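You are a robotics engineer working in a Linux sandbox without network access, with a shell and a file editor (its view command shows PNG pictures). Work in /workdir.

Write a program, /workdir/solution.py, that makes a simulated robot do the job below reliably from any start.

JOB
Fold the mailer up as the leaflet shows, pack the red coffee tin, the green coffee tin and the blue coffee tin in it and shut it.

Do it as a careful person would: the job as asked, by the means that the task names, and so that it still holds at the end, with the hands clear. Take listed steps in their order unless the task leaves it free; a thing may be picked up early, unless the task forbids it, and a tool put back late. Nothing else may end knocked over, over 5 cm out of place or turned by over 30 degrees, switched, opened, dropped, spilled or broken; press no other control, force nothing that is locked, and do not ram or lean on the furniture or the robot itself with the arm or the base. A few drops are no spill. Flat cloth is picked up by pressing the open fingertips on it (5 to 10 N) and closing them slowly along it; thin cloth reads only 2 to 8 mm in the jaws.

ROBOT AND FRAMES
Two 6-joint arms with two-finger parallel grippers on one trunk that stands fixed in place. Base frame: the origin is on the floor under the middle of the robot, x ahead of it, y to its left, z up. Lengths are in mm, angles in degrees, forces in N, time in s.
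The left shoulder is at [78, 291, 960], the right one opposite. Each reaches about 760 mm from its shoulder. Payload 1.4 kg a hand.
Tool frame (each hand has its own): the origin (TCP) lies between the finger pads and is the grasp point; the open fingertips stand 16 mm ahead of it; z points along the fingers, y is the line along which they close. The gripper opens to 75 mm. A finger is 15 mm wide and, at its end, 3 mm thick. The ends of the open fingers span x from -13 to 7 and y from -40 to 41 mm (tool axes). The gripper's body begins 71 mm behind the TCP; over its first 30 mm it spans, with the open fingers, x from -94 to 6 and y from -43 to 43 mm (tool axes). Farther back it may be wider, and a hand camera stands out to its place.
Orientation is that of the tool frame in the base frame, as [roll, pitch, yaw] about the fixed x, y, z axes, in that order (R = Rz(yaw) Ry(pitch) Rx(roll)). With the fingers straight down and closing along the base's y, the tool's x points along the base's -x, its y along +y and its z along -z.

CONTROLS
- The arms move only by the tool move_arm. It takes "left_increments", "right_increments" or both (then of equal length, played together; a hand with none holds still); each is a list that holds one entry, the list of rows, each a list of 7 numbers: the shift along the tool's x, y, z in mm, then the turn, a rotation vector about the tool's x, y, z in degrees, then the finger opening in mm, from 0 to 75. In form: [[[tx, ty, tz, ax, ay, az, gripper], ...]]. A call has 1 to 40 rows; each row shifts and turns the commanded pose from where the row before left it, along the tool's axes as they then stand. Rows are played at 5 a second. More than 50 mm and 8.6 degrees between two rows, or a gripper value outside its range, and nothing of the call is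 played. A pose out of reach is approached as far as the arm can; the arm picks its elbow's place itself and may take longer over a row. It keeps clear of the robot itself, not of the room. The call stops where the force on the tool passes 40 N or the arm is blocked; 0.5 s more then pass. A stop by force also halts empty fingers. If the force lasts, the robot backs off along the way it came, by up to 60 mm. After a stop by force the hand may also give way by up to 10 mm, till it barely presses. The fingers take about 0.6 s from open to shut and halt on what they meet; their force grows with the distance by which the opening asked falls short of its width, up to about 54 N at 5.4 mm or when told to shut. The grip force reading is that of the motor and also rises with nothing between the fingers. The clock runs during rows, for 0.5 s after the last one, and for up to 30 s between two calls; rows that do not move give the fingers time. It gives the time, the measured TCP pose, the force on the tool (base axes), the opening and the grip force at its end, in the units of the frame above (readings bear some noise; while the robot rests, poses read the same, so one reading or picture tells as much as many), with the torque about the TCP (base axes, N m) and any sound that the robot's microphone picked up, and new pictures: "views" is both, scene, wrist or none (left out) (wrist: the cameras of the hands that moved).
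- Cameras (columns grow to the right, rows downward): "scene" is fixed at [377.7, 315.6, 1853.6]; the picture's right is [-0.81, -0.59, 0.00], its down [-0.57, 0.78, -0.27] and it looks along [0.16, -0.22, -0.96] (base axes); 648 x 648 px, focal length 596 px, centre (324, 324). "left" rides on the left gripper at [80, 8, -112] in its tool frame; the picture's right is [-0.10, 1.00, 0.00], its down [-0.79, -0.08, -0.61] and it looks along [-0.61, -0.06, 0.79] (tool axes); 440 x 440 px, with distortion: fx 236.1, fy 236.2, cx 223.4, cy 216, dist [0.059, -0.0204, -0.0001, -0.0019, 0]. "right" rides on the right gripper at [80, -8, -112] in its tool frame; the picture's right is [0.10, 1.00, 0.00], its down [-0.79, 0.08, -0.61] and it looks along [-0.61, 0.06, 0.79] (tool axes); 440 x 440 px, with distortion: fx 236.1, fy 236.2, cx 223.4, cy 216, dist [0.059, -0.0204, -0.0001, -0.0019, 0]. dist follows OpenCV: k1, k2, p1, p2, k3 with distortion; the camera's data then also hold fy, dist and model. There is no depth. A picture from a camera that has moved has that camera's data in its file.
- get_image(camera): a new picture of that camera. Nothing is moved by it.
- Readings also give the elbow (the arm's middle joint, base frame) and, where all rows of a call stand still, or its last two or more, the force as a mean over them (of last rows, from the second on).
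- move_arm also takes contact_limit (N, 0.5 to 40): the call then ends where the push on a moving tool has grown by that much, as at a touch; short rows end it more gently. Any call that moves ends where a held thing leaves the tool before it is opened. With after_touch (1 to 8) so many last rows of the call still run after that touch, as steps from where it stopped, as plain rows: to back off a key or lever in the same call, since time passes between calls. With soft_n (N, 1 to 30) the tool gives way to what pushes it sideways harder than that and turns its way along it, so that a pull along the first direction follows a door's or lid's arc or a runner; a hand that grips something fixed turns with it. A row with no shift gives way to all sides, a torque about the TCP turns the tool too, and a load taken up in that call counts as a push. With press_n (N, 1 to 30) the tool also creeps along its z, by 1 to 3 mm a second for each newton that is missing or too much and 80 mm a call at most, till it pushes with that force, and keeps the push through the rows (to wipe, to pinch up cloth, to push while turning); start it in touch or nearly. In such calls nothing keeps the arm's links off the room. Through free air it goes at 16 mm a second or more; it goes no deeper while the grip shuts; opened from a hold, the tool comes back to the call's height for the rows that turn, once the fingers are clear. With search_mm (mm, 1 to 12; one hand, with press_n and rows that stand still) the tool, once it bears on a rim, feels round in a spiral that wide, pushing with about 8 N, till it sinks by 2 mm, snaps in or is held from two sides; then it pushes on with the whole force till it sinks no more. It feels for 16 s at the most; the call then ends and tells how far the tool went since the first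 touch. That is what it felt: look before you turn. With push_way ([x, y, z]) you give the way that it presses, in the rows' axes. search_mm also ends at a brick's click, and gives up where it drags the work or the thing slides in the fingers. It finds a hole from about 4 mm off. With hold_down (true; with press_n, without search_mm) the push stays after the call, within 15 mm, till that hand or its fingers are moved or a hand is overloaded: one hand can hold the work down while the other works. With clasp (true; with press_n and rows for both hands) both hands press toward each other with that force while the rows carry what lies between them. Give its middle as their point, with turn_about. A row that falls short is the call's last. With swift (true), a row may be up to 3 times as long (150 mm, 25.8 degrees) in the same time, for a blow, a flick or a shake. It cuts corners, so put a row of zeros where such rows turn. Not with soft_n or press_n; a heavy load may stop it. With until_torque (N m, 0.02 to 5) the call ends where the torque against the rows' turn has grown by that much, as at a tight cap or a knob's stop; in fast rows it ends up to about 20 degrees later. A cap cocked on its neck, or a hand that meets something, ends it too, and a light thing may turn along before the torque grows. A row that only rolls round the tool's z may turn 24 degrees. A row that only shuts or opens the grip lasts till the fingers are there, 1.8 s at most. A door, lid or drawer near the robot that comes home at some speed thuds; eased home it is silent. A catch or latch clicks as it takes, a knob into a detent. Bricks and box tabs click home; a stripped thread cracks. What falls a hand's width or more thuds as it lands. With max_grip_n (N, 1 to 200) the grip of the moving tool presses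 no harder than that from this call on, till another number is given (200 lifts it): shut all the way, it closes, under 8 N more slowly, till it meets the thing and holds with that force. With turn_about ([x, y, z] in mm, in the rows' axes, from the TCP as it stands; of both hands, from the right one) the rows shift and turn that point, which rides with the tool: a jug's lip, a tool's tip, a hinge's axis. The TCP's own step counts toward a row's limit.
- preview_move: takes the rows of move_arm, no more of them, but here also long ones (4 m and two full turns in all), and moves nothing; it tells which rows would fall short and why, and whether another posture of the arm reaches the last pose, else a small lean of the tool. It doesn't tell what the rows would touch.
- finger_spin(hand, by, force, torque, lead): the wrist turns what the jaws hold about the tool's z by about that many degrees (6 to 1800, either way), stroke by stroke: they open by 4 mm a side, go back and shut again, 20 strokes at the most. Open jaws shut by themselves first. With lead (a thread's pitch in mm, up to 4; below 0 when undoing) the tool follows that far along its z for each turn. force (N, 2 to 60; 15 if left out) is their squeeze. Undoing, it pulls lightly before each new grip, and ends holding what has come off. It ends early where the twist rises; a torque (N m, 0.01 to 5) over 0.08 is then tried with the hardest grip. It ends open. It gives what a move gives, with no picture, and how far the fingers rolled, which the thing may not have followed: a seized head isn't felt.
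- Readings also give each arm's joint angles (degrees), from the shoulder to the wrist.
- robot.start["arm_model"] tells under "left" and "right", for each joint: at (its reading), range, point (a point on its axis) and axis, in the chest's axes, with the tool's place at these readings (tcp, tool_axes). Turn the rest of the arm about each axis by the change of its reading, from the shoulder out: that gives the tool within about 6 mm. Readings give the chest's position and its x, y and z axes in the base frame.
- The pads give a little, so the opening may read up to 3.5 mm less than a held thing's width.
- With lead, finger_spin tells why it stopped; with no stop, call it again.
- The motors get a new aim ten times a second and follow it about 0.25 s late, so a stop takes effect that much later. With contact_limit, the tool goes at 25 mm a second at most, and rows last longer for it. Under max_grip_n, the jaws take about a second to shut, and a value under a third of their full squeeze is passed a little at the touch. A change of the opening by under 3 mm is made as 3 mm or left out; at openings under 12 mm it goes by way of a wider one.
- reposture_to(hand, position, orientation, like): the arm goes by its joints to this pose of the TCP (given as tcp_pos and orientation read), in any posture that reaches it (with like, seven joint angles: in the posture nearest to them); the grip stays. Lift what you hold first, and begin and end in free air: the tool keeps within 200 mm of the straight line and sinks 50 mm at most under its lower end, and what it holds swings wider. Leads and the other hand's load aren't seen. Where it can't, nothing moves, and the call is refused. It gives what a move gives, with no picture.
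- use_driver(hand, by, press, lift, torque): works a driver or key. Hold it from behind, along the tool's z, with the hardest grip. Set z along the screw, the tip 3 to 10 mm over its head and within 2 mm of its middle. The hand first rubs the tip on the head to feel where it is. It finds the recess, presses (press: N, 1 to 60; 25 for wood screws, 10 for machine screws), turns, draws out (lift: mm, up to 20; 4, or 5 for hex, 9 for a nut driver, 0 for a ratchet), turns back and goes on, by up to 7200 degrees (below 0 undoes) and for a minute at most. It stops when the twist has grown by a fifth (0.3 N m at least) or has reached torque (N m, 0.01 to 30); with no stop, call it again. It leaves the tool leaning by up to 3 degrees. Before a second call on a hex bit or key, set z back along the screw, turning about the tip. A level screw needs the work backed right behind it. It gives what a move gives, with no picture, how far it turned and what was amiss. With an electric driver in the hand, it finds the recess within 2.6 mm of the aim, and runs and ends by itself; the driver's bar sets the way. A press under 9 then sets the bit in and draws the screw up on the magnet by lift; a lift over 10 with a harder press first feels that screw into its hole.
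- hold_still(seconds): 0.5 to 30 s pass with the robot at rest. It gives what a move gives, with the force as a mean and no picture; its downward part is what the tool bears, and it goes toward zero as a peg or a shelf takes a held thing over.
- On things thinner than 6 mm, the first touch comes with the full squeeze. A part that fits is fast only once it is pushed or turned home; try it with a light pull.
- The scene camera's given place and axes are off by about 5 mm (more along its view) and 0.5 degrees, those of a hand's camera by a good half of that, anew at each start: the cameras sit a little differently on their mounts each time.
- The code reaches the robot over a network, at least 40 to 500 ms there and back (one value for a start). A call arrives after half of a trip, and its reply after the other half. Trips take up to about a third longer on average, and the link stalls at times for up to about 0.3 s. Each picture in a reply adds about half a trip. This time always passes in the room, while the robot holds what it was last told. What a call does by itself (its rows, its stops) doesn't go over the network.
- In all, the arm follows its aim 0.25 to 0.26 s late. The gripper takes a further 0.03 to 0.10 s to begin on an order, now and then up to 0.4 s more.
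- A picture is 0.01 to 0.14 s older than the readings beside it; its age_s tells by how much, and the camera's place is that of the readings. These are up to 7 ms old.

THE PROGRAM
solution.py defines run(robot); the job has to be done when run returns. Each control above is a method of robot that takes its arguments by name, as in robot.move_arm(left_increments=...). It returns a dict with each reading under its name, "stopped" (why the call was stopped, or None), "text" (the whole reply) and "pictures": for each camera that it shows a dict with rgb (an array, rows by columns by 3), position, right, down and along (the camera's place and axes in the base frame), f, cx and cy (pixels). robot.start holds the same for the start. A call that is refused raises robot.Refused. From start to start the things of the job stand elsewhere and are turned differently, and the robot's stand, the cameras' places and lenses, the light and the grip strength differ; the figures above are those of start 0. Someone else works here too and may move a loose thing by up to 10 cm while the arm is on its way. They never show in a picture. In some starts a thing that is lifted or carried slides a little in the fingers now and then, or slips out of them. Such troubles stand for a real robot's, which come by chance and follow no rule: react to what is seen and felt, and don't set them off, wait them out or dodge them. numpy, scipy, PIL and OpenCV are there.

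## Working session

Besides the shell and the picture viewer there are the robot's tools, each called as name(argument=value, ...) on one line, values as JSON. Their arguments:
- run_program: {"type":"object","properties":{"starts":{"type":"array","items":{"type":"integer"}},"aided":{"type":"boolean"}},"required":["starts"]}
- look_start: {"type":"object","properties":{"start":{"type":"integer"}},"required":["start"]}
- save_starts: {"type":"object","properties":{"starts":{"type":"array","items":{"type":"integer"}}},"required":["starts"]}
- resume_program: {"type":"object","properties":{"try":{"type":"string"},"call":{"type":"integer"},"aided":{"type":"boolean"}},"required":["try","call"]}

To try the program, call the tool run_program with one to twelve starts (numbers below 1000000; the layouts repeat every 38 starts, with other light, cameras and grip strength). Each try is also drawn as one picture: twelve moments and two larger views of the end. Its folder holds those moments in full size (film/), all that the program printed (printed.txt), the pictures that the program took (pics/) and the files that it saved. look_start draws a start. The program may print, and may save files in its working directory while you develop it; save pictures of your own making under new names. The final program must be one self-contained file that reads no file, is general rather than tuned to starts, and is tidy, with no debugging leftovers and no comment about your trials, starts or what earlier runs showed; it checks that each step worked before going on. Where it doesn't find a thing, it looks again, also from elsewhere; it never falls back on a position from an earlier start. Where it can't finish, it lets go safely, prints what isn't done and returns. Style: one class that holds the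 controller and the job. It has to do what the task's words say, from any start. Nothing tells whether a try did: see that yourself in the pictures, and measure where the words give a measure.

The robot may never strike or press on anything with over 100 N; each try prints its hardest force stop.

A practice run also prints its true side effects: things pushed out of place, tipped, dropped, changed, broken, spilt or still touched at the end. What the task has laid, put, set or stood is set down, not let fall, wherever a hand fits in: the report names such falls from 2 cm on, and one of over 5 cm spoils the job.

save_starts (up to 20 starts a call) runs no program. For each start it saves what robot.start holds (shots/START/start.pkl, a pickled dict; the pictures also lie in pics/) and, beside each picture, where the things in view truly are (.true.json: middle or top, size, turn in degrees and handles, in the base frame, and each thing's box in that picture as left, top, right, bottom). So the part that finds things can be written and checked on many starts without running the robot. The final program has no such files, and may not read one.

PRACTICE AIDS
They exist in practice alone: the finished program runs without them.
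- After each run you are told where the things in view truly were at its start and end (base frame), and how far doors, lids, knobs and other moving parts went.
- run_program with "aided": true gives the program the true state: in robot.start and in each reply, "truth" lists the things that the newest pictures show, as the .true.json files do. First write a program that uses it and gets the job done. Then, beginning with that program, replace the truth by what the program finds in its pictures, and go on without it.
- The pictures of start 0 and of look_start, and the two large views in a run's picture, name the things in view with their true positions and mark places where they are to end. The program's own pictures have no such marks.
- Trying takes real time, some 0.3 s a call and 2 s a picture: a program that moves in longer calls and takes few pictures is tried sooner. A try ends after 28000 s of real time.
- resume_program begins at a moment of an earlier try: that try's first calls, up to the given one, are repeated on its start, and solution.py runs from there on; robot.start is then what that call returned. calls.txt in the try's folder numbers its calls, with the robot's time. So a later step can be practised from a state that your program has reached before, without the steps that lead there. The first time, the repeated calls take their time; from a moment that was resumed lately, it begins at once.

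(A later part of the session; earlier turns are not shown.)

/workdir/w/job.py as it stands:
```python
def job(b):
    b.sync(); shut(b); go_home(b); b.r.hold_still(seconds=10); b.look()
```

View /workdir/w/m.png

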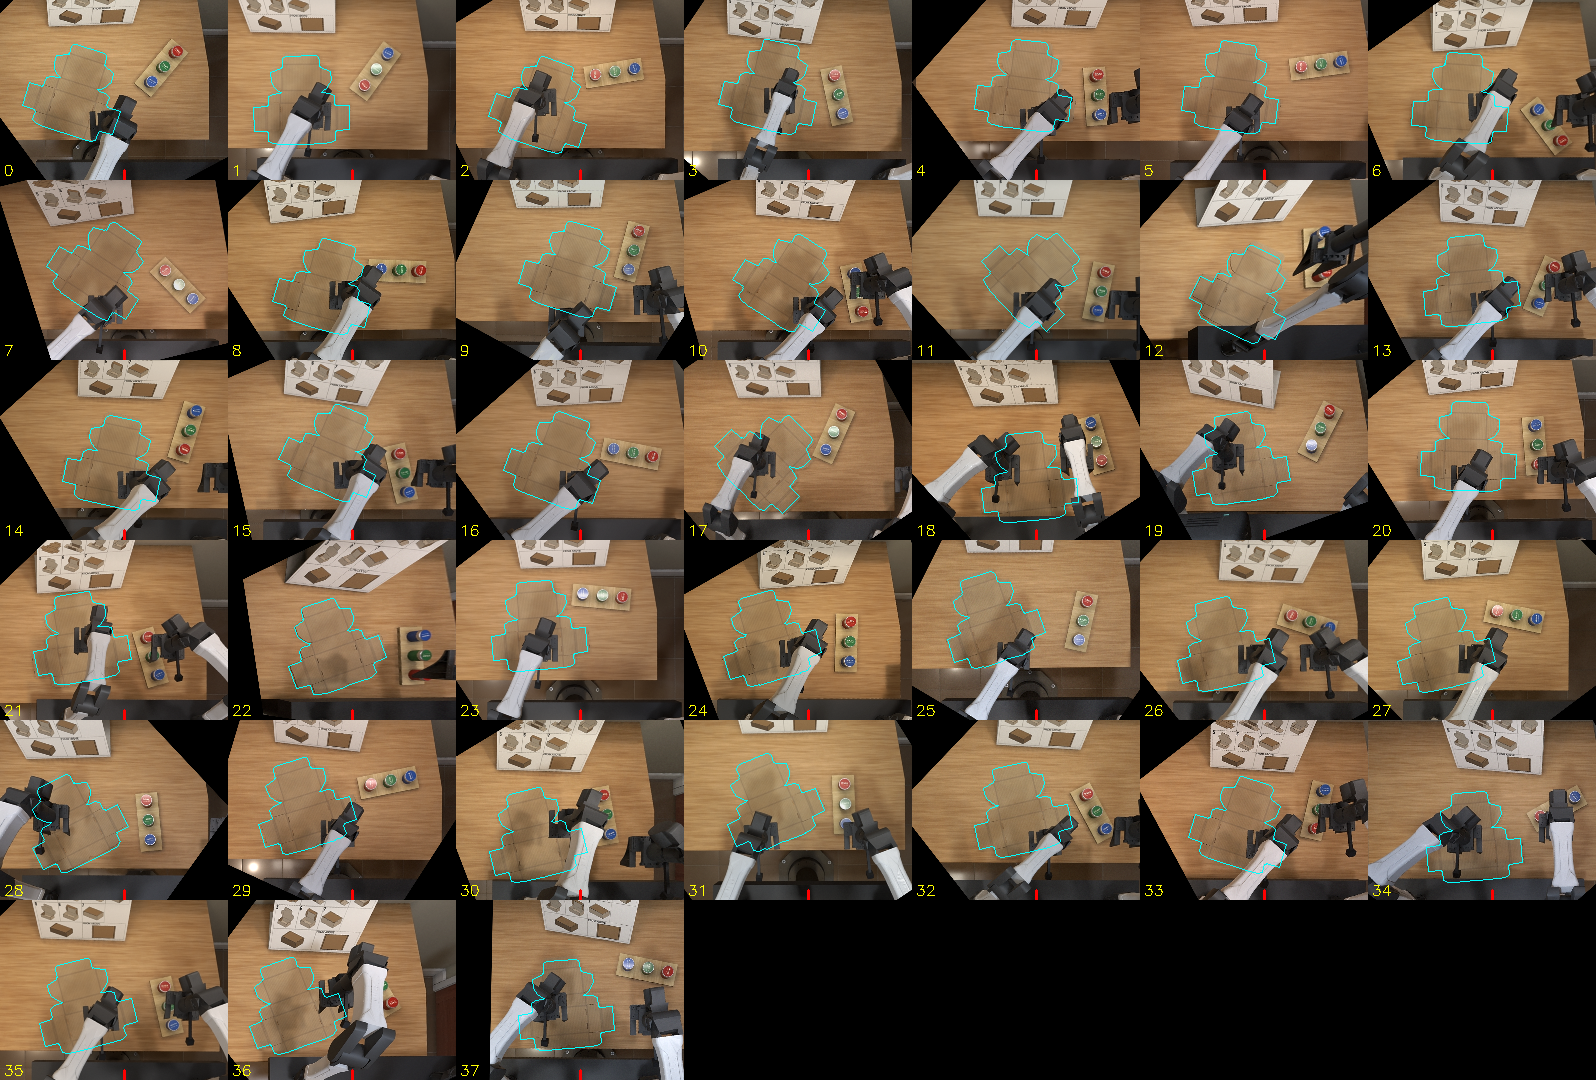

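```bash
cd /workdir; ls; ls w w/aided; wc -l w/*.py; cat w/mk.sh; cat w/base2.py
```

```text
pics
runs
shots
solution.py
start0
w
w:
aided
base0.py
base1.py
base2.py
cal.pkl
calx.pkl
crop.py
flat.py
geo.py
job.py
job_a.py
kin.py
lay.pkl
lay.py
leaf.png
lg.sh
m.png
mk.sh
mock.py
model.py
mont.py
ov0.png
ov1.png
ov2.png
ov3.png
ovx.png
r0.png
rect.py
res.py
s0.png
steps1.py
steps2.py
steps3.py
steps4.py
t1.py
t10.py
t2.py
t3.py
t4.py
t5.py
t6.py
t7.py
t8.py
t9.py

w/aided:
base2.py
steps1.py
steps2.py
steps3.py
steps4.py
   75 w/base0.py
  103 w/base1.py
  139 w/base2.py
   12 w/crop.py
   91 w/flat.py
   23 w/geo.py
    2 w/job.py
    8 w/job_a.py
   29 w/kin.py
   23 w/lay.py
   33 w/mock.py
   48 w/model.py
   12 w/mont.py
   23 w/rect.py
    1 w/res.py
  106 w/steps1.py
   75 w/steps2.py
   68 w/steps3.py
   50 w/steps4.py
   14 w/t1.py
   32 w/t10.py
   16 w/t2.py
   37 w/t3.py
   18 w/t4.py
   13 w/t5.py
   27 w/t6.py
   22 w/t7.py
   14 w/t8.py
   31 w/t9.py
 1145 total
# usage: mk.sh start [try call]
cd /workdir
python3 - "$@" > w/res.py <<'P'
import sys,pickle,glob
print('RESUME=',repr(pickle.load(open(glob.glob(f'runs/{sys.argv[2]}_*/states.pkl')[0],'rb'))[int(sys.argv[3])]) if len(sys.argv)>2 else None)
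P
cat w/res.py w/base2.py w/steps*.py w/job.py > solution.py; python3 w/mock.py ${1:-14}
import numpy as np, cv2, pickle, json
from scipy.spatial.transform import Rotation as Rot
np.set_printoptions(formatter={'float':lambda x:f'{x:.0f}' if abs(x)>=20 else f'{x:.1f}'},precision=1,suppress=True,linewidth=200)
inv=np.linalg.inv
HANDS=('left','right')
def T_of(p,R=np.eye(3)):
    T=np.eye(4);T[:3,:3]=R;T[:3,3]=p;return T
def unit(v):
    v=np.array(v,float);return v/np.linalg.norm(v)
def axes(z,x):
    z=unit(z);x=np.array(x,float);x=unit(x-z*(x@z));return np.column_stack([x,np.cross(z,x),z])
def rot(ax,deg): return Rot.from_rotvec(unit(ax)*np.radians(deg)).as_matrix()
def delta(x): return T_of(x[:3],Rot.from_rotvec(np.radians(x[3:])).as_matrix())
def vec(D): return np.r_[D[:3,3],np.degrees(Rot.from_matrix(D[:3,:3]).as_rotvec())]
def about(p,ax,deg): return T_of(p)@T_of([0,0,0],rot(ax,deg))@T_of(-np.array(p,float))
def tip(p,R,at=(2.5,0,14)): return T_of(np.array(p,float)-R@np.array(at,float),R)
def sn(a): return np.sin(np.radians(a))
def cs(a): return np.cos(np.radians(a))
def ik(hand,T):
    R=T[:3,:3];p=T[:3,3]
    W=p-166.5*R[:,2]-44*R[:,0]
    d=W-[60,300 if hand=='left' else -300,960.]; az=np.arctan2(d[1],d[0]); er=np.array([np.cos(az),np.sin(az),0]); et=np.array([-er[1],er[0],0])
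    z=R[:,2]; q5=np.arcsin(np.clip(z@et,-1,1)); pit=np.arctan2(z@er,z[2])%(2*np.pi)
    d4=er*np.sin(pit)+np.array([0,0,1])*np.cos(pit)
    J4=d-73.9*d4; r=J4@er-20; h=J4[2]; L=np.hypot(r,h)
    c=(L*L-264**2-252.2**2)/(2*264*252.2)
    e=np.arccos(np.clip(c,-1,1)); q2=np.arctan2(r,h)-np.arctan2(252.2*np.sin(e),264+252.2*np.cos(e)); q3=e+np.radians(13.77)
    q4=pit-q2-q3
    x0=np.cross(et,d4); y0=np.cross(z,x0)
    q6=np.arctan2(R[:,0]@y0,R[:,0]@x0)
    return np.degrees([az,q2,q3,q4,q5,q6]),L
HULL=np.array([[85,0,-122,1],[-44,0,-166,1],[-10,30,-90,1],[-10,-30,-90,1],[-75,30,-90,1],[-75,-30,-90,1],[0,0,10,1.]]).T; HR=np.array([25,40,22,22,22,22,12])
def margin(hand,T):
    q,L=ik(hand,T); p=T@HULL
    return min((np.hypot(np.maximum(p[0]-150,0),np.maximum(p[2]-850,0))-HR).min(),516-L,(88-abs(q[3]))*3,(88-abs(q[4]))*3,(118-abs(q[5]))*3,(118-q[1])*3,(175-q[2])*3)
def fk(hand,q):
    a,q2,q3,q4,q5,q6=np.radians(q); er=np.array([np.cos(a),np.sin(a),0]); et=np.array([-er[1],er[0],0]); ez=np.array([0,0,1.])
    dd=lambda t: er*np.sin(t)+ez*np.cos(t)
    d4=dd(q2+q3+q4)
    W=np.array([60,300 if hand=='left' else -300,960.])+20*er+264*dd(q2)+252.2*dd(q2+q3-np.radians(13.77))+73.9*d4
    z=d4*np.cos(q5)+et*np.sin(q5); x0=np.cross(et,d4); x=x0*np.cos(q6)+np.cross(z,x0)*np.sin(q6)
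    return T_of(W+166.5*z+44*x,np.column_stack([x,np.cross(z,x),z]))
CAL={14:{'left':[-1.11,-0.16,0.71,-0.6,1.64,-1.27],'right':[-0.79,0.63,0,2.04,-0.8,1.75]}}
FLEX=.13

STIFF=np.array([300,380,220,13,13.5,10.])
def give(h,q,force,at):
    """joint lead (deg) that makes the tool push with force (base axes) at the tool point at"""
    p=np.r_[at,1]; P=fk(h,q)@p
    J=np.array([(fk(h,q+d)@p-P)[:3] for d in np.eye(6)*.01])/1000/np.radians(.01)
    return np.degrees(J@force/STIFF)*(1+FLEX)
class Stop(Exception): pass
class W:
    def __init__(s,T=None,grip=None,F=None,at=(2.5,0,14),ang=None): s.ang=ang;s.T=T;s.grip=grip;s.F=F;s.at=at
class B:
    def __init__(s,robot,M,dq):
        s.r=robot; s.last=robot.start; s.dq={h:np.array(dq[h]) for h in HANDS}
        s.cmd={h:s.read(h) for h in HANDS}; s.M=M
        s.des={h:M@s.now(h) for h in HANDS}; s.lead={h:np.zeros(6) for h in HANDS}
        s.grip={h:float(np.clip(s.last[h+'_grip_width'],0,75)) for h in HANDS}
        s.ang={}; s.clicks=0; s.log=[]; s.f=open('log.txt','w'); s.n=0; s.th={}; s.states={}
        if RESUME:
            st=pickle.loads(RESUME); s.__dict__.update(st)
    def keep(s): s.states[s.n]=pickle.dumps({k:getattr(s,k) for k in('cmd','des','lead','grip','M','n','th','dq','ang')})
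    def p(s,*a): print(*a,file=s.f,flush=True)
    def read(s,h): return T_of(s.last[h+'_tcp_pos'],Rot.from_euler('xyz',s.last[h+'_orientation'],degrees=True).as_matrix())
    def now(s,h): q=ik(h,s.read(h))[0]; return inv(s.M)@fk(h,q+s.dq[h]-FLEX*(ik(h,s.cmd[h])[0]-q))
    def aim(s,h): return inv(s.M)@s.des[h]
    def force(s,h): return s.M[:3,:3].T@s.last.get(h+'_mean force',s.last[h+'_contact_force'])
    def torque(s,h): return s.M[:3,:3].T@s.last[h+'_torque']
    def width(s,h): return s.last[h+'_grip_width']
    def go(s,tag='',step=30,ang=7,hold=0,joint=False,at=(2.5,0,14),quiet=False,**kw):
        tg={h:kw.pop(h) for h in HANDS if h in kw}
        tg={h:(v if isinstance(v,list) else [v]) for h,v in tg.items()}
        K=max(len(v) for v in tg.values()); rows={h:[] for h in tg}
        for k in range(K):
            seg={}; n=1; a0=dict(s.ang); g0=dict(s.grip)
            for h,v in tg.items():
                w=v[min(k,len(v)-1)]
                w=W(*w) if isinstance(w,tuple) else w if isinstance(w,W) else W(w)
                if w.grip is not None: s.grip[h]=w.grip
                if w.ang: s.ang.update(w.ang)
                A=s.des[h]; Z=A if w.T is None else s.M@w.T
                lead=give(h,ik(h,Z)[0],s.M[:3,:3]@w.F,w.at) if w.F is not None else s.lead[h] if w.T is None else np.zeros(6)
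                seg[h]=(A,Z,lead); d=vec(inv(s.cmd[h])@fk(h,ik(h,Z)[0]+lead-s.dq[h]))
                n=max(n,np.linalg.norm(d[:3])/step,np.linalg.norm(d[3:])/ang)
            n=int(np.ceil(n*(1.25 if joint else 1)-1e-6))
            for h,(A,Z,lead) in seg.items():
                d=vec(inv(A)@Z); qa,qb=ik(h,A)[0],ik(h,Z)[0]; mm=99
                for i in range(1,n+1):
                    q=qa+(qb-qa)*i/n if joint else ik(h,A@delta(d*i/n))[0]
                    T=fk(h,q-s.dq[h]+s.lead[h]+(lead-s.lead[h])*i/n); mm=min(mm,margin(h,T),99 if joint else 516-ik(h,A@delta(d*i/n))[1])
                    if type(s.r).__name__=='Mock': s.r.check(tag,h,k,inv(s.M)@fk(h,q),s.grip[h],{x:a0.get(x,0)+(v-a0.get(x,0))*i/n for x,v in s.ang.items()},s.M)
                    rows[h].append([*map(float,vec(inv(s.cmd[h])@T)),float(s.grip[h])]); s.cmd[h]=T
                s.des[h]=Z; s.lead[h]=lead
                if mm<2: s.p('  !! margin',tag,h,k,round(mm,1),ik(h,T)[0]); print('margin',tag,h,k,round(mm,1),ik(h,T)[0])
        for h in tg: rows[h]+=[[0,0,0,0,0,0,float(s.grip[h])]]*hold
        N=len(rows[h]); views=kw.pop('views',None); bad=False
        for i in range(0,N,40):
            a={h+'_increments':[rows[h][i:i+40]] for h in tg}
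            if views and i+40>=N: a['views']=views
            s.last=s.r.move_arm(**a,**kw); s.n+=1
            for l in s.last.get('text','').split('\n'):
                if 'reach' in l or 'sound' in l or 'heard' in l or 'click' in l: s.p('  !!',tag,l[:250]); bad|='reach' in l; s.clicks+=l.count('click')
            if s.last['stopped'] or bad: break
        s.log.append((tag,dict(s.cmd),s.last))
        for h in tg:
            T=s.now(h); A=s.aim(h)
            if not quiet or s.last['stopped']: s.p(s.n,tag,h[0],(T@np.r_[at,1])[:3],'e',((T-A)@np.r_[at,1])[:3],'r',vec(T@inv(A))[3:],'F',s.force(h),'w',s.last[h+'_grip_width'],(s.last['stopped'] or '')[:110],s.last.get('sound',''))
        if views or not quiet: s.truth()
        if s.last['stopped']:
            for h in tg: s.cmd[h]=s.read(h); s.des[h]=s.M@s.now(h); s.lead[h]=np.zeros(6)
        s.keep()
        if bad or (s.last['stopped'] and 'contact_limit' not in kw and 'left the tool' not in s.last['stopped']): raise Stop
        return s.last
    def look(s,cam='scene'):
        r=s.r.get_image(camera=cam); s.n+=1; s.log.append(('img',dict(s.cmd),r)); s.truth(r); s.keep(); return r
    def truth(s,r=None):
        o=[]
        for t in (r or s.last).get('truth') or []:
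            if t['name']=='mailer':
                s.th['M']=t; d=vec(inv(s.M)@GAUGE@MT(*t['centre'][:2],t['yaw'])); o.append(f"@{d[0]:.0f},{d[1]:.0f},{d[5]:.0f}"+(f",tilt{t['tilt']}" if t['tilt'] else ''))
            elif 'now' in t:
                k=''.join(w[0] for w in t['name'].split()[1:]).upper().replace('LW','WG') if 'wing' in t['name'] else ''.join(w[0] for w in t['name'].split()[1:]).upper()
                if abs(t['now']-s.th.get('_'+k,0))>.7: o.append(k+f"={t['now']:.0f}"); s.th['_'+k]=t['now']
                s.th[k]=t['now']
        s.p("   truth"," ".join(sorted(o)))
    def sync(s,M=None):
        if 'M' in s.th and type(s.r).__name__!='Mock': t=s.th['M']; s.M=GAUGE@MT(*t['centre'][:2],t['yaw'])
        elif M is not None: s.M=M
        s.keep()
    def done(s): pickle.dump(s.log,open('log.pkl','wb')); pickle.dump(s.states,open('states.pkl','wb')); s.p('# calls',s.n)
def MT(x,y,yaw): return delta([x,y,740,0,0,yaw])
GAUGE=MT(353,66,-102)@delta([3.58,-2.64,0,0,0,-.7])@inv(MT(353,66,-102))
def run(robot):
    b=B(robot,GAUGE@MT(353,66,-102),CAL[14])
    try: job(b)
    except Stop: pass
    b.done()
```

```bash
cd /workdir; cat w/model.py; cat w/steps1.py; cat w/res.py; cat w/job.py
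```

```text
import numpy as np, cv2
from scipy.spatial.transform import Rotation as Rot
def _about(p,ax,deg):
    T=np.eye(4); T[:3,:3]=Rot.from_rotvec(np.array(ax,float)*np.radians(deg)).as_matrix(); T[:3,3]=p-T[:3,:3]@p; return T
def rect(a,b,c,d): return [(a,c),(b,c),(b,d),(a,d)]
PAN={'F':(None,None,None,rect(-108.3,108.3,-66.5,66.5)),
 'FW':('F',(0,-66.5),(0,-1),rect(-105,105,-128.7,-66.5)),
 'BW':('F',(0,66.5),(0,1),rect(-105,105,66.5,129.5)),
 'L':('BW',(0,129.5),(0,1),rect(-97.2,97.2,129.5,256.5)),
 'TF':('L',(0,256.5),(0,1),[(92,256.5),(92,295),(86,308),(73,313.5),(-73,313.5),(-86,308),(-92,295),(-92,256.5)])}
for s,n in((1,'R'),(-1,'L')):
    for f,w in((-1,'F'),(1,'B')):
        PAN[n+w+'E']=(w+'W',(s*105,0),(s,0),[(s*u,f*v) for u,v in[(105,69),(166,69),(166,112),(143,124.5),(105,127)]])
    PAN[n+'OW']=('F',(s*108.3,0),(s,0),rect(s*108.3,s*171.4,-66,66))
    PAN[n+'WT']=(n+'OW',(s*171.4,0),(s,0),rect(s*171.4,s*178.2,-62.5,62.5))
    PAN[n+'IW']=(n+'WT',(s*178.2,0),(s,0),[(s*178.2,-62.5),(s*238,-60),(s*238,60),(s*178.2,62.5)])
    PAN[n+'WG']=('L',(s*97.2,0),(s,0),[(s*u,v) for u,v in[(97.2,130.5),(112,137),(130,153),(143,172),(150,188),(150,232),(97.2,251)]])
def frames(ang):
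    T={'F':np.eye(4)}
    for k,(par,p,out,_) in PAN.items():
        if par: T[k]=T[par]@_about(np.array([*p,1.5]),np.cross([*out,0],[0,0,1]),ang.get(k,0))
    return T
DM={}
for k,v in PAN.items():
    m=np.ones((800,800),np.uint8); cv2.fillPoly(m,[np.round(np.array(v[3])+400).astype(np.int32)],0); DM[k]=cv2.distanceTransform(m,cv2.DIST_L2,5)
def grip_pts(hand,w):
    P=[]
    for z in np.arange(14,-72,-5.):
        x0=np.interp(-z,[-16,0,24,39,48,50],[-3,-20,-40,-60,-85,-94]); t=np.interp(14-z,[0,20,40,65,85],[2.75,6,11,21,24])
        for x in np.linspace(x0,7,max(2,int((7-x0)/8))):
            tt=t if x>-45 else min(t,10)
            for sy in(1,-1): P+=[(x,sy*w/2,z),(x,sy*min(w/2+tt,max(43,w/2+3)),z)]
    P+=[(x,y,z) for x in np.linspace(-94,6,9) for y in np.linspace(-43,43,7) for z in(-71,-86,-101)]
    cy=8 if hand=='left' else -8
    P+=[(85+a,cy+b,-122+c) for a in(-17,0,17) for b in(-15,0,15) for c in(-17,0,17)]+[(x,0,-118) for x in range(0,70,10)]
    P+=[(-44+33*np.cos(a),33*np.sin(a),z) for a in np.arange(12)*np.pi/6 for z in(-115,-140,-165,-195)]
    return np.array(P)
def housing(hand,T,M):
    B=M@T; Wc=B[:3,3]-166.5*B[:3,2]-44*B[:3,0]; d=Wc-[60,300 if hand=='left' else -300,960.]; er=np.r_[d[:2],0]/np.hypot(*d[:2]); et=np.array([-er[1],er[0],0])
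    ax=np.cross(B[:3,2],et); ax/=np.linalg.norm(ax); c=np.cross(ax,et)
    Q=np.array([Wc+ax*l+31*(et*np.cos(a)+c*np.sin(a)) for l in(40,60,82) for a in np.arange(12)*np.pi/6])
    return (Q-M[:3,3])@M[:3,:3]
def clear(hand,T,w,ang,M,skip=12):
    P=grip_pts(hand,w); P=P[P[:,2]<14-skip]; Q=np.r_[P@T[:3,:3].T+T[:3,3],housing(hand,T,M)]; r={'table':Q[:,2].min()}
    for k,F in frames(ang).items():
        q=(Q-F[:3,3])@F[:3,:3]; i=np.clip(np.round(q[:,:2]+400).astype(int),0,799)
        r[k]=np.hypot(DM[k][i[:,1],i[:,0]],q[:,2]-1.5).min()-1.5
    return r
TIP=(2.5,0,14)
SIDE={'right':1,'left':-1}; OTHER={'left':'right','right':'left'}
def SL(h,lean,yaw=0,fwd=0):
    s=SIDE[h]; return rot([1,0,0],fwd)@rot([0,0,-s],yaw)@axes([-s*sn(lean),0,-cs(lean)],[0,-1,0])
def FL(h,lean,fwd=0,yaw=0):
    s=SIDE[h]; return rot([0,0,-s],yaw)@rot([1,0,0],fwd)@axes([-s*sn(lean),0,-cs(lean)],[s,0,0])
def P(p,R): return tip(p,R,TIP)
def park(h): return P([SIDE[h]*250,-30,170],SL(h,25 if h=='right' else 5))
def away(h): return P([SIDE[h]*(400 if h=='right' else 300),-60,170],SL(h,0))
def hold(b,h,u,v,R,F=13,z=110):
    b.go('hold',**{h:[(P([u,v,z],R),0)]},joint=True,quiet=True)
    b.go('hold',**{h:[P([u,v,14],R)]},quiet=True)
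    b.go('hold',**{h:[P([u,v,3],R),W(P([u,v,3],R),F=[0,0,-F],at=TIP)]},step=4,hold=1)
def unhold(b,h,way=(0,0,90)):
    T=b.aim(h); b.go('unhold',**{h:[T,T_of([0,0,8])@T]},step=6,quiet=True)
    b.go('unhold',**{h:[T_of(way)@T]},quiet=True)
def drag(b,x,y,yaw,F=12,v0=0):
    D=inv(b.M)@MT(x,y,yaw); d=vec(D); R={h:SL(h,20 if h=='right' else 0,0,15 if v0 else 0) for h in HANDS}
    p={h:np.array([SIDE[h]*140,v0,0.]) for h in HANDS}
    def Q(h,t,z=3,F=0,fr=0):
        q=(delta(d*t)@np.r_[p[h],1])[:3]; way=unit((D@np.r_[p[h],1])[:3]-p[h])
        return W(P(q+[0,0,z],rot([0,0,1],d[5]*t)@R[h]),0,way*fr*F+[0,0,-F],TIP)
    both=lambda *ks: {h:[Q(h,*k) for k in ks] for h in HANDS}
    b.go('over',**both((0,100)),joint=True,quiet=True)
    b.go('down',**both((0,14)),quiet=True)
    b.go('press',**both((0,3),(0,3,F)),step=4,hold=1)
    b.go('drag',**both((.1,3,F,.2),(.5,3,F,.25),(1,3,F,.25)),step=10,hold=1)
    b.go('up',**both((1,3,F),(1,3),(1,14)),step=6,quiet=True)
    b.go('up',**both((1,100)),quiet=True)
    b.go('park',left=park('left'),right=park('right'),joint=True,quiet=True,views='scene')
    b.sync(MT(x,y,yaw))
def pinch(b,edge,out,top=36,N=11,Pn=24,gap=7,tilt=4.3):
    out=np.array([*out,0.]); ax=np.cross(out,[0,0,1]); down=np.array([0,0,-1.]); e=np.array([*edge,0.]); best=[]
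    for h in HANDS:
        for xdir in(ax,-ax):
            for fwd in range(-30,31,5):
                R0=rot(ax,-tilt)@axes(-xdir*sn(fwd)+down*cs(fwd),xdir); cx=6 if fwd>5 else -1 if fwd<-5 else 2.5; sy=-np.sign(R0[:,1]@out)
                T0=tip(e+out*gap,R0,(cx,-sy*37.5,14)); T1=about(e-out*65,ax,top+4)@T0
                m=min(margin(h,b.M@T) for T in(T0,T_of([0,0,70])@T0,T1,T_of([0,0,30])@T1))
                best.append((min(m,12)-abs(fwd)*.2+m*.001,h,fwd,cx,sy,T0,m))
    _,h,fwd,cx,sy,T0,m=max(best,key=lambda c:c[0]); b.p('# pinch',edge,h,fwd,round(m))
    IN=(cx,sy*37.5,14); OUT=(cx,-sy*37.5,14); up=lambda z,T=T0: T_of([0,0,z])@T
    o=OTHER[h]
    if np.linalg.norm((b.aim(o)-away(o))[:3,3])>20: b.go('away',**{o:away(o)},joint=True,quiet=True)
    b.go('pre',**{h:(up(70),75)},joint=True,quiet=True)
    b.go('down',**{h:up(10)},hold=1,at=OUT)
    b.go('land',**{h:[T0,W(T0,F=down*10,at=OUT)]},step=3,hold=1,at=OUT)
    for k in range(4):
        b.go('load',**{h:W(about((b.now(h)@np.r_[OUT,1])[:3],ax,.6)@b.now(h),F=down*Pn*.9,at=IN)},step=5,hold=1,at=IN)
        lever=b.torque(h)@ax*1000/max(b.force(h)[2],1); b.p('# lever',round(lever))
        if lever<-10: break
    T=b.aim(h); b.go('close',**{h:W(grip=0)},hold=6,max_grip_n=N,at=IN)
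    w=b.width(h); IN=(cx,sy*w/2,14); T=b.now(h); p=(T@np.r_[IN,1])[:3]; p[2]=(b.aim(h)@np.r_[IN,1])[2]; T=tip(p,T[:3,:3],IN)
    Q=lambda a,F,grip=None: W(about(p,ax,a)@T,grip,down*F,IN)
    b.go('rot',**{h:[Q(0,Pn),Q(12,Pn)]},ang=2.5,at=IN)
    b.go('rot',**{h:Q(top,Pn+2)},ang=2.5,at=IN)
    T=b.aim(h); b.go('open',**{h:[W(T,75),W(T_of([0,0,6])@T)]},step=12,hold=1,max_grip_n=200,quiet=True)
    b.go('off',**{h:[T_of([0,0,35])@T,up(70)]},views='scene',quiet=True)
    b.sync()
def backwall(b):
    h='left'; o='right'; s=-1
    at=lambda a,u,r=134: np.array([s*u,66.5+r*cs(a),1.5+r*sn(a)])
    LOW=(2.5,39,14)
    wedge=lambda a,u,F=None: W(tip(at(a,u),rot([1,0,0],max(a-10,0)*.5)@SL(h,66,22),LOW),75,F,LOW)
    b.go('pre',**{h:wedge(15,180)},joint=True,quiet=True)
    hold(b,o,75,-25,SL(o,50,30),F=22)
    b.go('low',**{h:[wedge(4,170),wedge(.6,162)]},step=8,hold=1,at=LOW)
    b.go('under',**{h:[wedge(.6,140),wedge(1,115),wedge(5,105),wedge(8,95)]},step=8,at=LOW)
    b.go('lift',**{h:[wedge(a,95) for a in np.linspace(8,78,7)[1:]]},step=12,at=LOW)
    b.go('out',**{h:[wedge(55,95),wedge(32,100),wedge(28,175)]},step=15,views='scene',at=LOW)
    def arc(a,u=100,r=134):
        R=SL(h,np.interp(a,[0,30,90,130],[52,52,40,30]),np.interp(a,[0,15,45,80],[25,25,15,0]),np.interp(a,[0,90,150],[0,0,10]))
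        return W(P(at(a,u,r),R),0)
    b.go('pre',**{h:[(b.aim(h),0),arc(10,175),arc(4,165)]},hold=1,quiet=True)
    b.go('under',**{h:[arc(4,105)]},step=12)
    rr=lambda a: np.interp(a,[40,90,120,143],[134,150,145,120])
    sweep=lambda a1,a2: [arc(a,105 if a<40 else 88,rr(a)) for a in np.linspace(a1,a2,int(abs(a2-a1)/12)+2)[1:]]
    b.go('sweep',**{h:sweep(4,108)},step=14,hold=1,views='scene')
    b.go('return',**{h:sweep(108,40)},step=20,hold=1,views='scene')
    unhold(b,o,(70,0,50)); b.sync()
    hold(b,o,143,-35,SL(o,45,10),F=24,z=50)
    for a1,a2 in((40,120),(120,143)):
        b.go('sweep',**{h:sweep(a1,a2)},step=14,hold=1,views='scene')
    b.go('slide',**{h:[arc(146,88,90),arc(143,88,62),arc(140,88,52)]},step=12,hold=1,views='scene')
    for a,F in((150,10),(160,18),(163,26)):
        b.go('press',**{h:W(arc(a-5,88,52).T,0,np.array([0,-sn(a),cs(a)])*F,TIP)},step=6,hold=2,views='scene')
    b.go('return',**{h:[arc(a,88,52) for a in np.linspace(150,60,9)]+[arc(40,88,70),arc(40,200,75)]},step=15,hold=1,views='scene')
    unhold(b,o,(60,0,110))
    b.sync()
def frontwall(b):
    h='right'; o='left'
    def arc(a,r,F=None):
        return W(P([75,-66.5-r*cs(a),1.5+r*sn(a)],FL(h,25,np.interp(a,[0,60,120],[22,22,10]))),0,F,TIP)
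    b.go('pre',**{h:(T_of([0,0,100])@arc(2,75).T,0)},joint=True,quiet=True)
    b.go('pre',**{o:(P([-190,0,130],FL(o,40)),0)},joint=True,quiet=True)
    hold(b,o,-10,12,FL(o,40,10),F=22,z=90)
    b.go('down',**{h:[arc(8,74),arc(2,72)]},step=20,hold=1)
    push=lambda a,n,t: np.array([0,n*cs(a)+t*sn(a),-n*sn(a)+t*cs(a)])
    b.go('touch',**{h:[arc(2,61),arc(2,60,push(13,5,0))]},step=5,hold=1)
    b.go('lift',**{h:[arc(12,59,push(22,5,3)),arc(25,57,push(35,4,4.5))]},step=5,views='scene')
    b.go('lift',**{h:[arc(40,54,push(48,2,4.5)),arc(55,51,push(62,1,4.5)),arc(70,50,push(75,0,4.5)),arc(85,50,push(90,0,4.5))]},step=8,views='scene')
    b.go('over',**{h:[arc(a,50,push(a,0,5)) for a in(100,115,130)]},step=8,hold=1,views='scene')
    for a,F in((145,10),(155,18),(163,25)): b.go('over',**{h:arc(a-3,50,push(a,0,F))},step=6,hold=2,views='scene')
    b.go('back',**{h:[arc(a,50) for a in(150,130,110,90,70,60)]+[T_of([0,-10,70])@arc(60,50).T]},step=15,views='scene')
    unhold(b,o,(-40,0,110))
    b.sync()
RESUME= b'\x80\x04\x95\xb7\x08\x00\x00\x00\x00\x00\x00}\x94(\x8c\x03cmd\x94}\x94(\x8c\x04left\x94\x8c\x16numpy._core.multiarray\x94\x8c\x0c_reconstruct\x94\x93\x94\x8c\x05numpy\x94\x8c\x07ndarray\x94\x93\x94K\x00\x85\x94C\x01b\x94\x87\x94R\x94(K\x01K\x04K\x04\x86\x94h\x07\x8c\x05dtype\x94\x93\x94\x8c\x02f8\x94\x89\x88\x87\x94R\x94(K\x03\x8c\x01<\x94NNNJ\xff\xff\xff\xffJ\xff\xff\xff\xffK\x00t\x94b\x89C\x80,I!av1\xb3?\xd6\xf1Et+\x82\xef?\xf5\xe2\xd2\xb0\xe4.\xc4?pb\xce0\xa5\xcds@\xe8Ty4]\xb5\xed?tWn\x02\x04\xf4\x86\xbf\xc0\xcf\x8d\xc5\xad\xc5\xd7\xbf\x8f\x17\xe8\xac\x01\x07b@\xe7\x89\xb4f?K\xd7\xbf`~G\xbbjM\xc6?\xe8\xde\x9a\x9bmG\xed\xbf\xbe\xe1~\x91\xe7v\x87@\x00\x00\x00\x00\x00\x00\x00\x00\x00\x00\x00\x00\x00\x00\x00\x00\x00\x00\x00\x00\x00\x00\x00\x00\x00\x00\x00\x00\x00\x00\xf0?\x94t\x94b\x8c\x05right\x94h\x06h\tK\x00\x85\x94h\x0b\x87\x94R\x94(K\x01K\x04K\x04\x86\x94h\x10\x8c\x02f8\x94\x89\x88\x87\x94R\x94(K\x03h\x14NNNJ\xff\xff\xff\xffJ\xff\xff\xff\xffK\x00t\x94b\x89C\x80\xd3\xc9\'\xaauk\xe6?"\x96\xa6\xbfn\x00\xe2\xbf\xa6z\x8eU\x9c\x17\xdc?\xe1\x81\xc6o(\xc5y@\x0b\x9c\x85\xabbG\xe1\xbf\xf8w\x86\xaf\xc5=\x90\xbf\x1d\xa0Jn\xe2\xed\xea?\x8e\x0e\xeb\xa3\x93\xa2P\xc0\xac\xeaV\xdcH\xda\xdd\xbft\x1a\x83%\x95s\xea\xbf\x81#\x93\xbd\xd6&\xd4\xbf\x84\x9a0\x14\xb3\xe6\x8e@\x00\x00\x00\x00\x00\x00\x00\x00\x00\x00\x00\x00\x00\x00\x00\x00\x00\x00\x00\x00\x00\x00\x00\x00\x00\x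00\x00\x00\x00\x00\xf0?\x94t\x94bu\x8c\x03des\x94}\x94(h\x03h\x06h\tK\x00\x85\x94h\x0b\x87\x94R\x94(K\x01K\x04K\x04\x86\x94h\x13\x89C\x80\xf2H}\x81!w\xcd?\xf0G\x8e\xed\x01A\xec?;\x8e\xa8r\x1d0\xda?\x87\xd6\x1d!?\xfdw@\x90\x92\xe6\x8ds\xc0\xeb?;5\xab\x08\xa7\xefr?\xbdM+b\x02\xdd\xdf\xbf8\x8e\x8f\xa6\xed\xc8Y@\x08\'mO\x1bA\xdc\xbfyP$t\xd2\x0b\xde?I\xf1\xb5\xdb\rx\xe8\xbf\xe9\xce\t\x89x\xc6\x88@\x00\x00\x00\x00\x00\x00\x00\x00\x00\x00\x00\x00\x00\x00\x00\x00\x00\x00\x00\x00\x00\x00\x00\x00\x00\x00\x00\x00\x00\x00\xf0?\x94t\x94bh\x18h\x06h\tK\x00\x85\x94h\x0b\x87\x94R\x94(K\x01K\x04K\x04\x86\x94h\x1f\x89C\x80A\rc\x94x\xc0\xe4?Wd\xe8\xfem\xb3\xe3\xbfn\xc5xh\xf0\xa6\xdc?\x04e\x8cQ\x8d\xd1y@+cs}\xfc>\xe2\xbf\xe6\xa8\xec\xfcVhj\xbf\x9d\xe5m\xdd\xc9I\xea?\xa6|\xefiu\xa8R\xc0\xdak\x85qd#\xe0\xbf\xd4c\xf4Sb7\xe9\xbf<\xfbP\x05\xaa\x99\xd6\xbf@\xdd\xe9\xb6\xc5|\x8e@\x00\x00\x00\x00\x00\x00\x00\x00\x00\x00\x00\x00\x00\x00\x00\x00\x00\x00\x00\x00\x00\x00\x00\x00\x00\x00\x00\x00\x00\x00\xf0?\x94t\x94bu\x8c\x04lead\x94}\x94(h\x03h\x06h\tK\x00\x85\x94h\x0b\x87\x94R\x94(K\x01K\x06\x85\x94h\x13\x89C0\x00\x00\x00\x00\x00\x00\x00\x00\xefc\xc47\x05\x00\xf6?\xd1\x13$\x7f#\x0c\xfd?i\x06\xacg\x8b\x90/@E\x8f<;\x10\xb8\xc9\xbf\xdd=\xc50\xb6\xe0\x08\xc0\x94t\x94bh\x18h\x06h\tK\x00\x85\x94h\x0b\x87\x94R\x94(K\x01K\x06\x85\x94h\x1f\x89C0\x00\x00\x00\x00\x00\x00\x00\x00\x00\x00\x00\x00\x00\x00\x00\x00\x00\x00\x00\x00\x00\x00\x00\x00\x00\x00\x00\x00\x00\x00\x00\x00\x00\x00\x00\x00\x00\x00\x00\x00\x00\x00\x00\x00\x00\x00\x00\x00\x94t\x94bu\x8c\x04grip\x94}\x94(h\x03K\x00h\x18K$u\x8c\x01M\x94h\x06h\tK\x00\x85\x94h\x0b\x87\x94R\x94(K\x01K\x04K\x04\x86\x94h\x1f\x89C\x80j*\xb4VNru?\xf8\xd4\xb4@\xe3\xff\xef?\x00\x00\x00\x00\x00\x00\x00\x00\x07\xd0N\x17\xcd&y@\xf8\xd4\xb4@\xe3\xff\xef\xbf\x84*\xb4VNru?\x00\x00\x00\x00\x00\x00\x00\x00\xe1\xaa\xaf\x92W3E@\x00\x00\x00\x00\x00\x00\x00\x00\x00\x00\x00\x00\x00\x00\x00\x00\x00\x00\x00\x00\x00\x00\xf0?\x00\x00\x00\x00\x00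 \x87@\x00\x00\x00\x00\x00\x00\x00\x00\x00\x00\x00\x00\x00\x00\x00\x00\x00\x00\x00\x00\x00\x00\x00\x00\x00\x00\x00\x00\x00\x00\xf0?\x94t\x94b\x8c\x01n\x94K\xfd\x8c\x02th\x94}\x94(hA}\x94(\x8c\x04name\x94\x8c\x06mailer\x94\x8c\x06centre\x94]\x94(G@yp\x00\x00\x00\x00\x00G@G\x80\x00\x00\x00\x00\x00G@\x87(\x00\x00\x00\x00\x00e\x8c\x04size\x94]\x94(G@k\x00\x00\x00\x00\x00\x00G@`\xa0\x00\x00\x00\x00\x00G@\x08\x00\x00\x00\x00\x00\x00e\x8c\x03yaw\x94G\xc0V\x00\x00\x00\x00\x00\x00\x8c\x04tilt\x94K\x00\x8c\nfoot_top_z\x94]\x94(G@\x87 \x00\x00\x00\x00\x00G@\x878\x00\x00\x00\x00\x00eu\x8c\x03ROW\x94G@Vffffff\x8c\x03LOW\x94G@Vffffff\x8c\x03RWT\x94G@T333333\x8c\x03LWT\x94G@T\x1333333\x8c\x03RIW\x94G@X\xa0\x00\x00\x00\x00\x00\x8c\x03LIW\x94G@X\xc0\x00\x00\x00\x00\x00\x8c\x03LBE\x94G@Vffffff\x8c\x03RBE\x94G@Vffffff\x8c\x03RFE\x94G@Vffffff\x8c\x03LFE\x94G@Vffffff\x8c\x02BW\x94G@V\xa0\x00\x00\x00\x00\x00\x8c\x03LWG\x94G@V\xd9\x99\x99\x99\x99\x9a\x8c\x03RWG\x94G@W\x0c\xcc\xcc\xcc\xcc\xcd\x8c\x02FW\x94G@V`\x00\x00\x00\x00\x00\x8c\x04_RIW\x94G@X\xa0\x00\x00\x00\x00\x00\x8c\x04_RWT\x94G@T\x1333333\x8c\x03_FW\x94G@V@\x00\x00\x00\x00\x00\x8c\x01L\x94G?\xf4\xcc\xcc\xcc\xcc\xcc\xcd\x8c\x04_LIW\x94G@X\xc0\x00\x00\x00\x00\x00\x8c\x04_LWT\x94G@T\x0c\xcc\xcc\xcc\xcc\xcd\x8c\x02TF\x94G@H\xf333333\x8c\x04_LWG\x94G@V\xd9\x99\x99\x99\x99\x9a\x8c\x02_L\x94G?\xf4\xcc\xcc\xcc\xcc\xcc\xcd\x8c\x03_BW\x94G@V\xa0\x00\x00\x00\x00\x00\x8c\x04_RFE\x94G@V\x86fffff\x8c\x04_RBE\x94G@V\x86fffff\x8c\x04_LBE\x94G@V\x80\x00\x00\x00\x00\x00\x8c\x04_LFE\x94G@V\x80\x00\x00\x00\x00\x00\x8c\x04_RWG\x94G@W\x0c\xcc\xcc\xcc\xcc\xcd\x8c\x04_ROW\x94G@V`\x00\x00\x00\x00\x00\x8c\x04_LOW\x94G@Vffffff\x8c\x03_TF\x94G@H\xf333333u\x8c\x02dq\x94}\x94(h\x03h\x06h\tK\x00\x85\x94h\x0b\x87\x94R\x94(K\x01K\x06\x85\x94h\x10\x8c\x02f8\x94\x89\x88\x87\x94R\x94(K\x03h\x14NNNJ\xff\xff\xff\xffJ\xff\xff\xff\xffK\x00t\x94b\x89C0\xc3\xf5(\\\x8f\xc2\xf1\xbf{\x14\xaeG\xe1z\xc4\xbf\xb8\x1e\x85\xebQ\xb8\xe6?333333\xe3\xbf=\n\xd7\xa3p=\xfa?R\xb8\x1e\x85\xebQ\xf4\xbf\x94t\x94bh\x18h\x06h\tK\x00\x85\x94h\x0b\x87\x94R\x94(K\x01K\x06\x85\x94h~\x89C0H\xe1z\x14\xaeG\xe9\xbf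)\\\x8f\xc2\xf5(\xe4?\x00\x00\x00\x00\x00\x00\x00\x00R\xb8\x1e\x85\xebQ\x00@\x9a\x99\x99\x99\x99\x99\xe9\xbf\x00\x00\x00\x00\x00\x00\xfc?\x94t\x94bu\x8c\x03ang\x94}\x94(\x8c\x02BW\x94KX\x8c\x02FW\x94KX\x8c\x03RFE\x94KZ\x8c\x03LFE\x94KZ\x8c\x03RBE\x94KZ\x8c\x03LBE\x94KZ\x8c\x03LWG\x94h\x04\x8c\x06scalar\x94\x93\x94h\x1fC\x08\x00\x00\x00\x00\x00\x00Y@\x94\x86\x94R\x94\x8c\x03ROW\x94KZ\x8c\x03RWT\x94KZ\x8c\x03RIW\x94KZ\x8c\x03LIW\x94G@T\x00\x00\x00\x00\x00\x00\x8c\x03LOW\x94KZ\x8c\x03LWT\x94G@T\x00\x00\x00\x00\x00\x00\x8c\x03RWG\x94h\x92h\x1fC\x08\x00\x00\x00\x00\x00\x00Y@\x94\x86\x94R\x94\x8c\x02TF\x94K4hgK\x03uu.'
def job(b):
    b.sync(); shut(b); go_home(b); b.r.hold_still(seconds=10); b.look()
```

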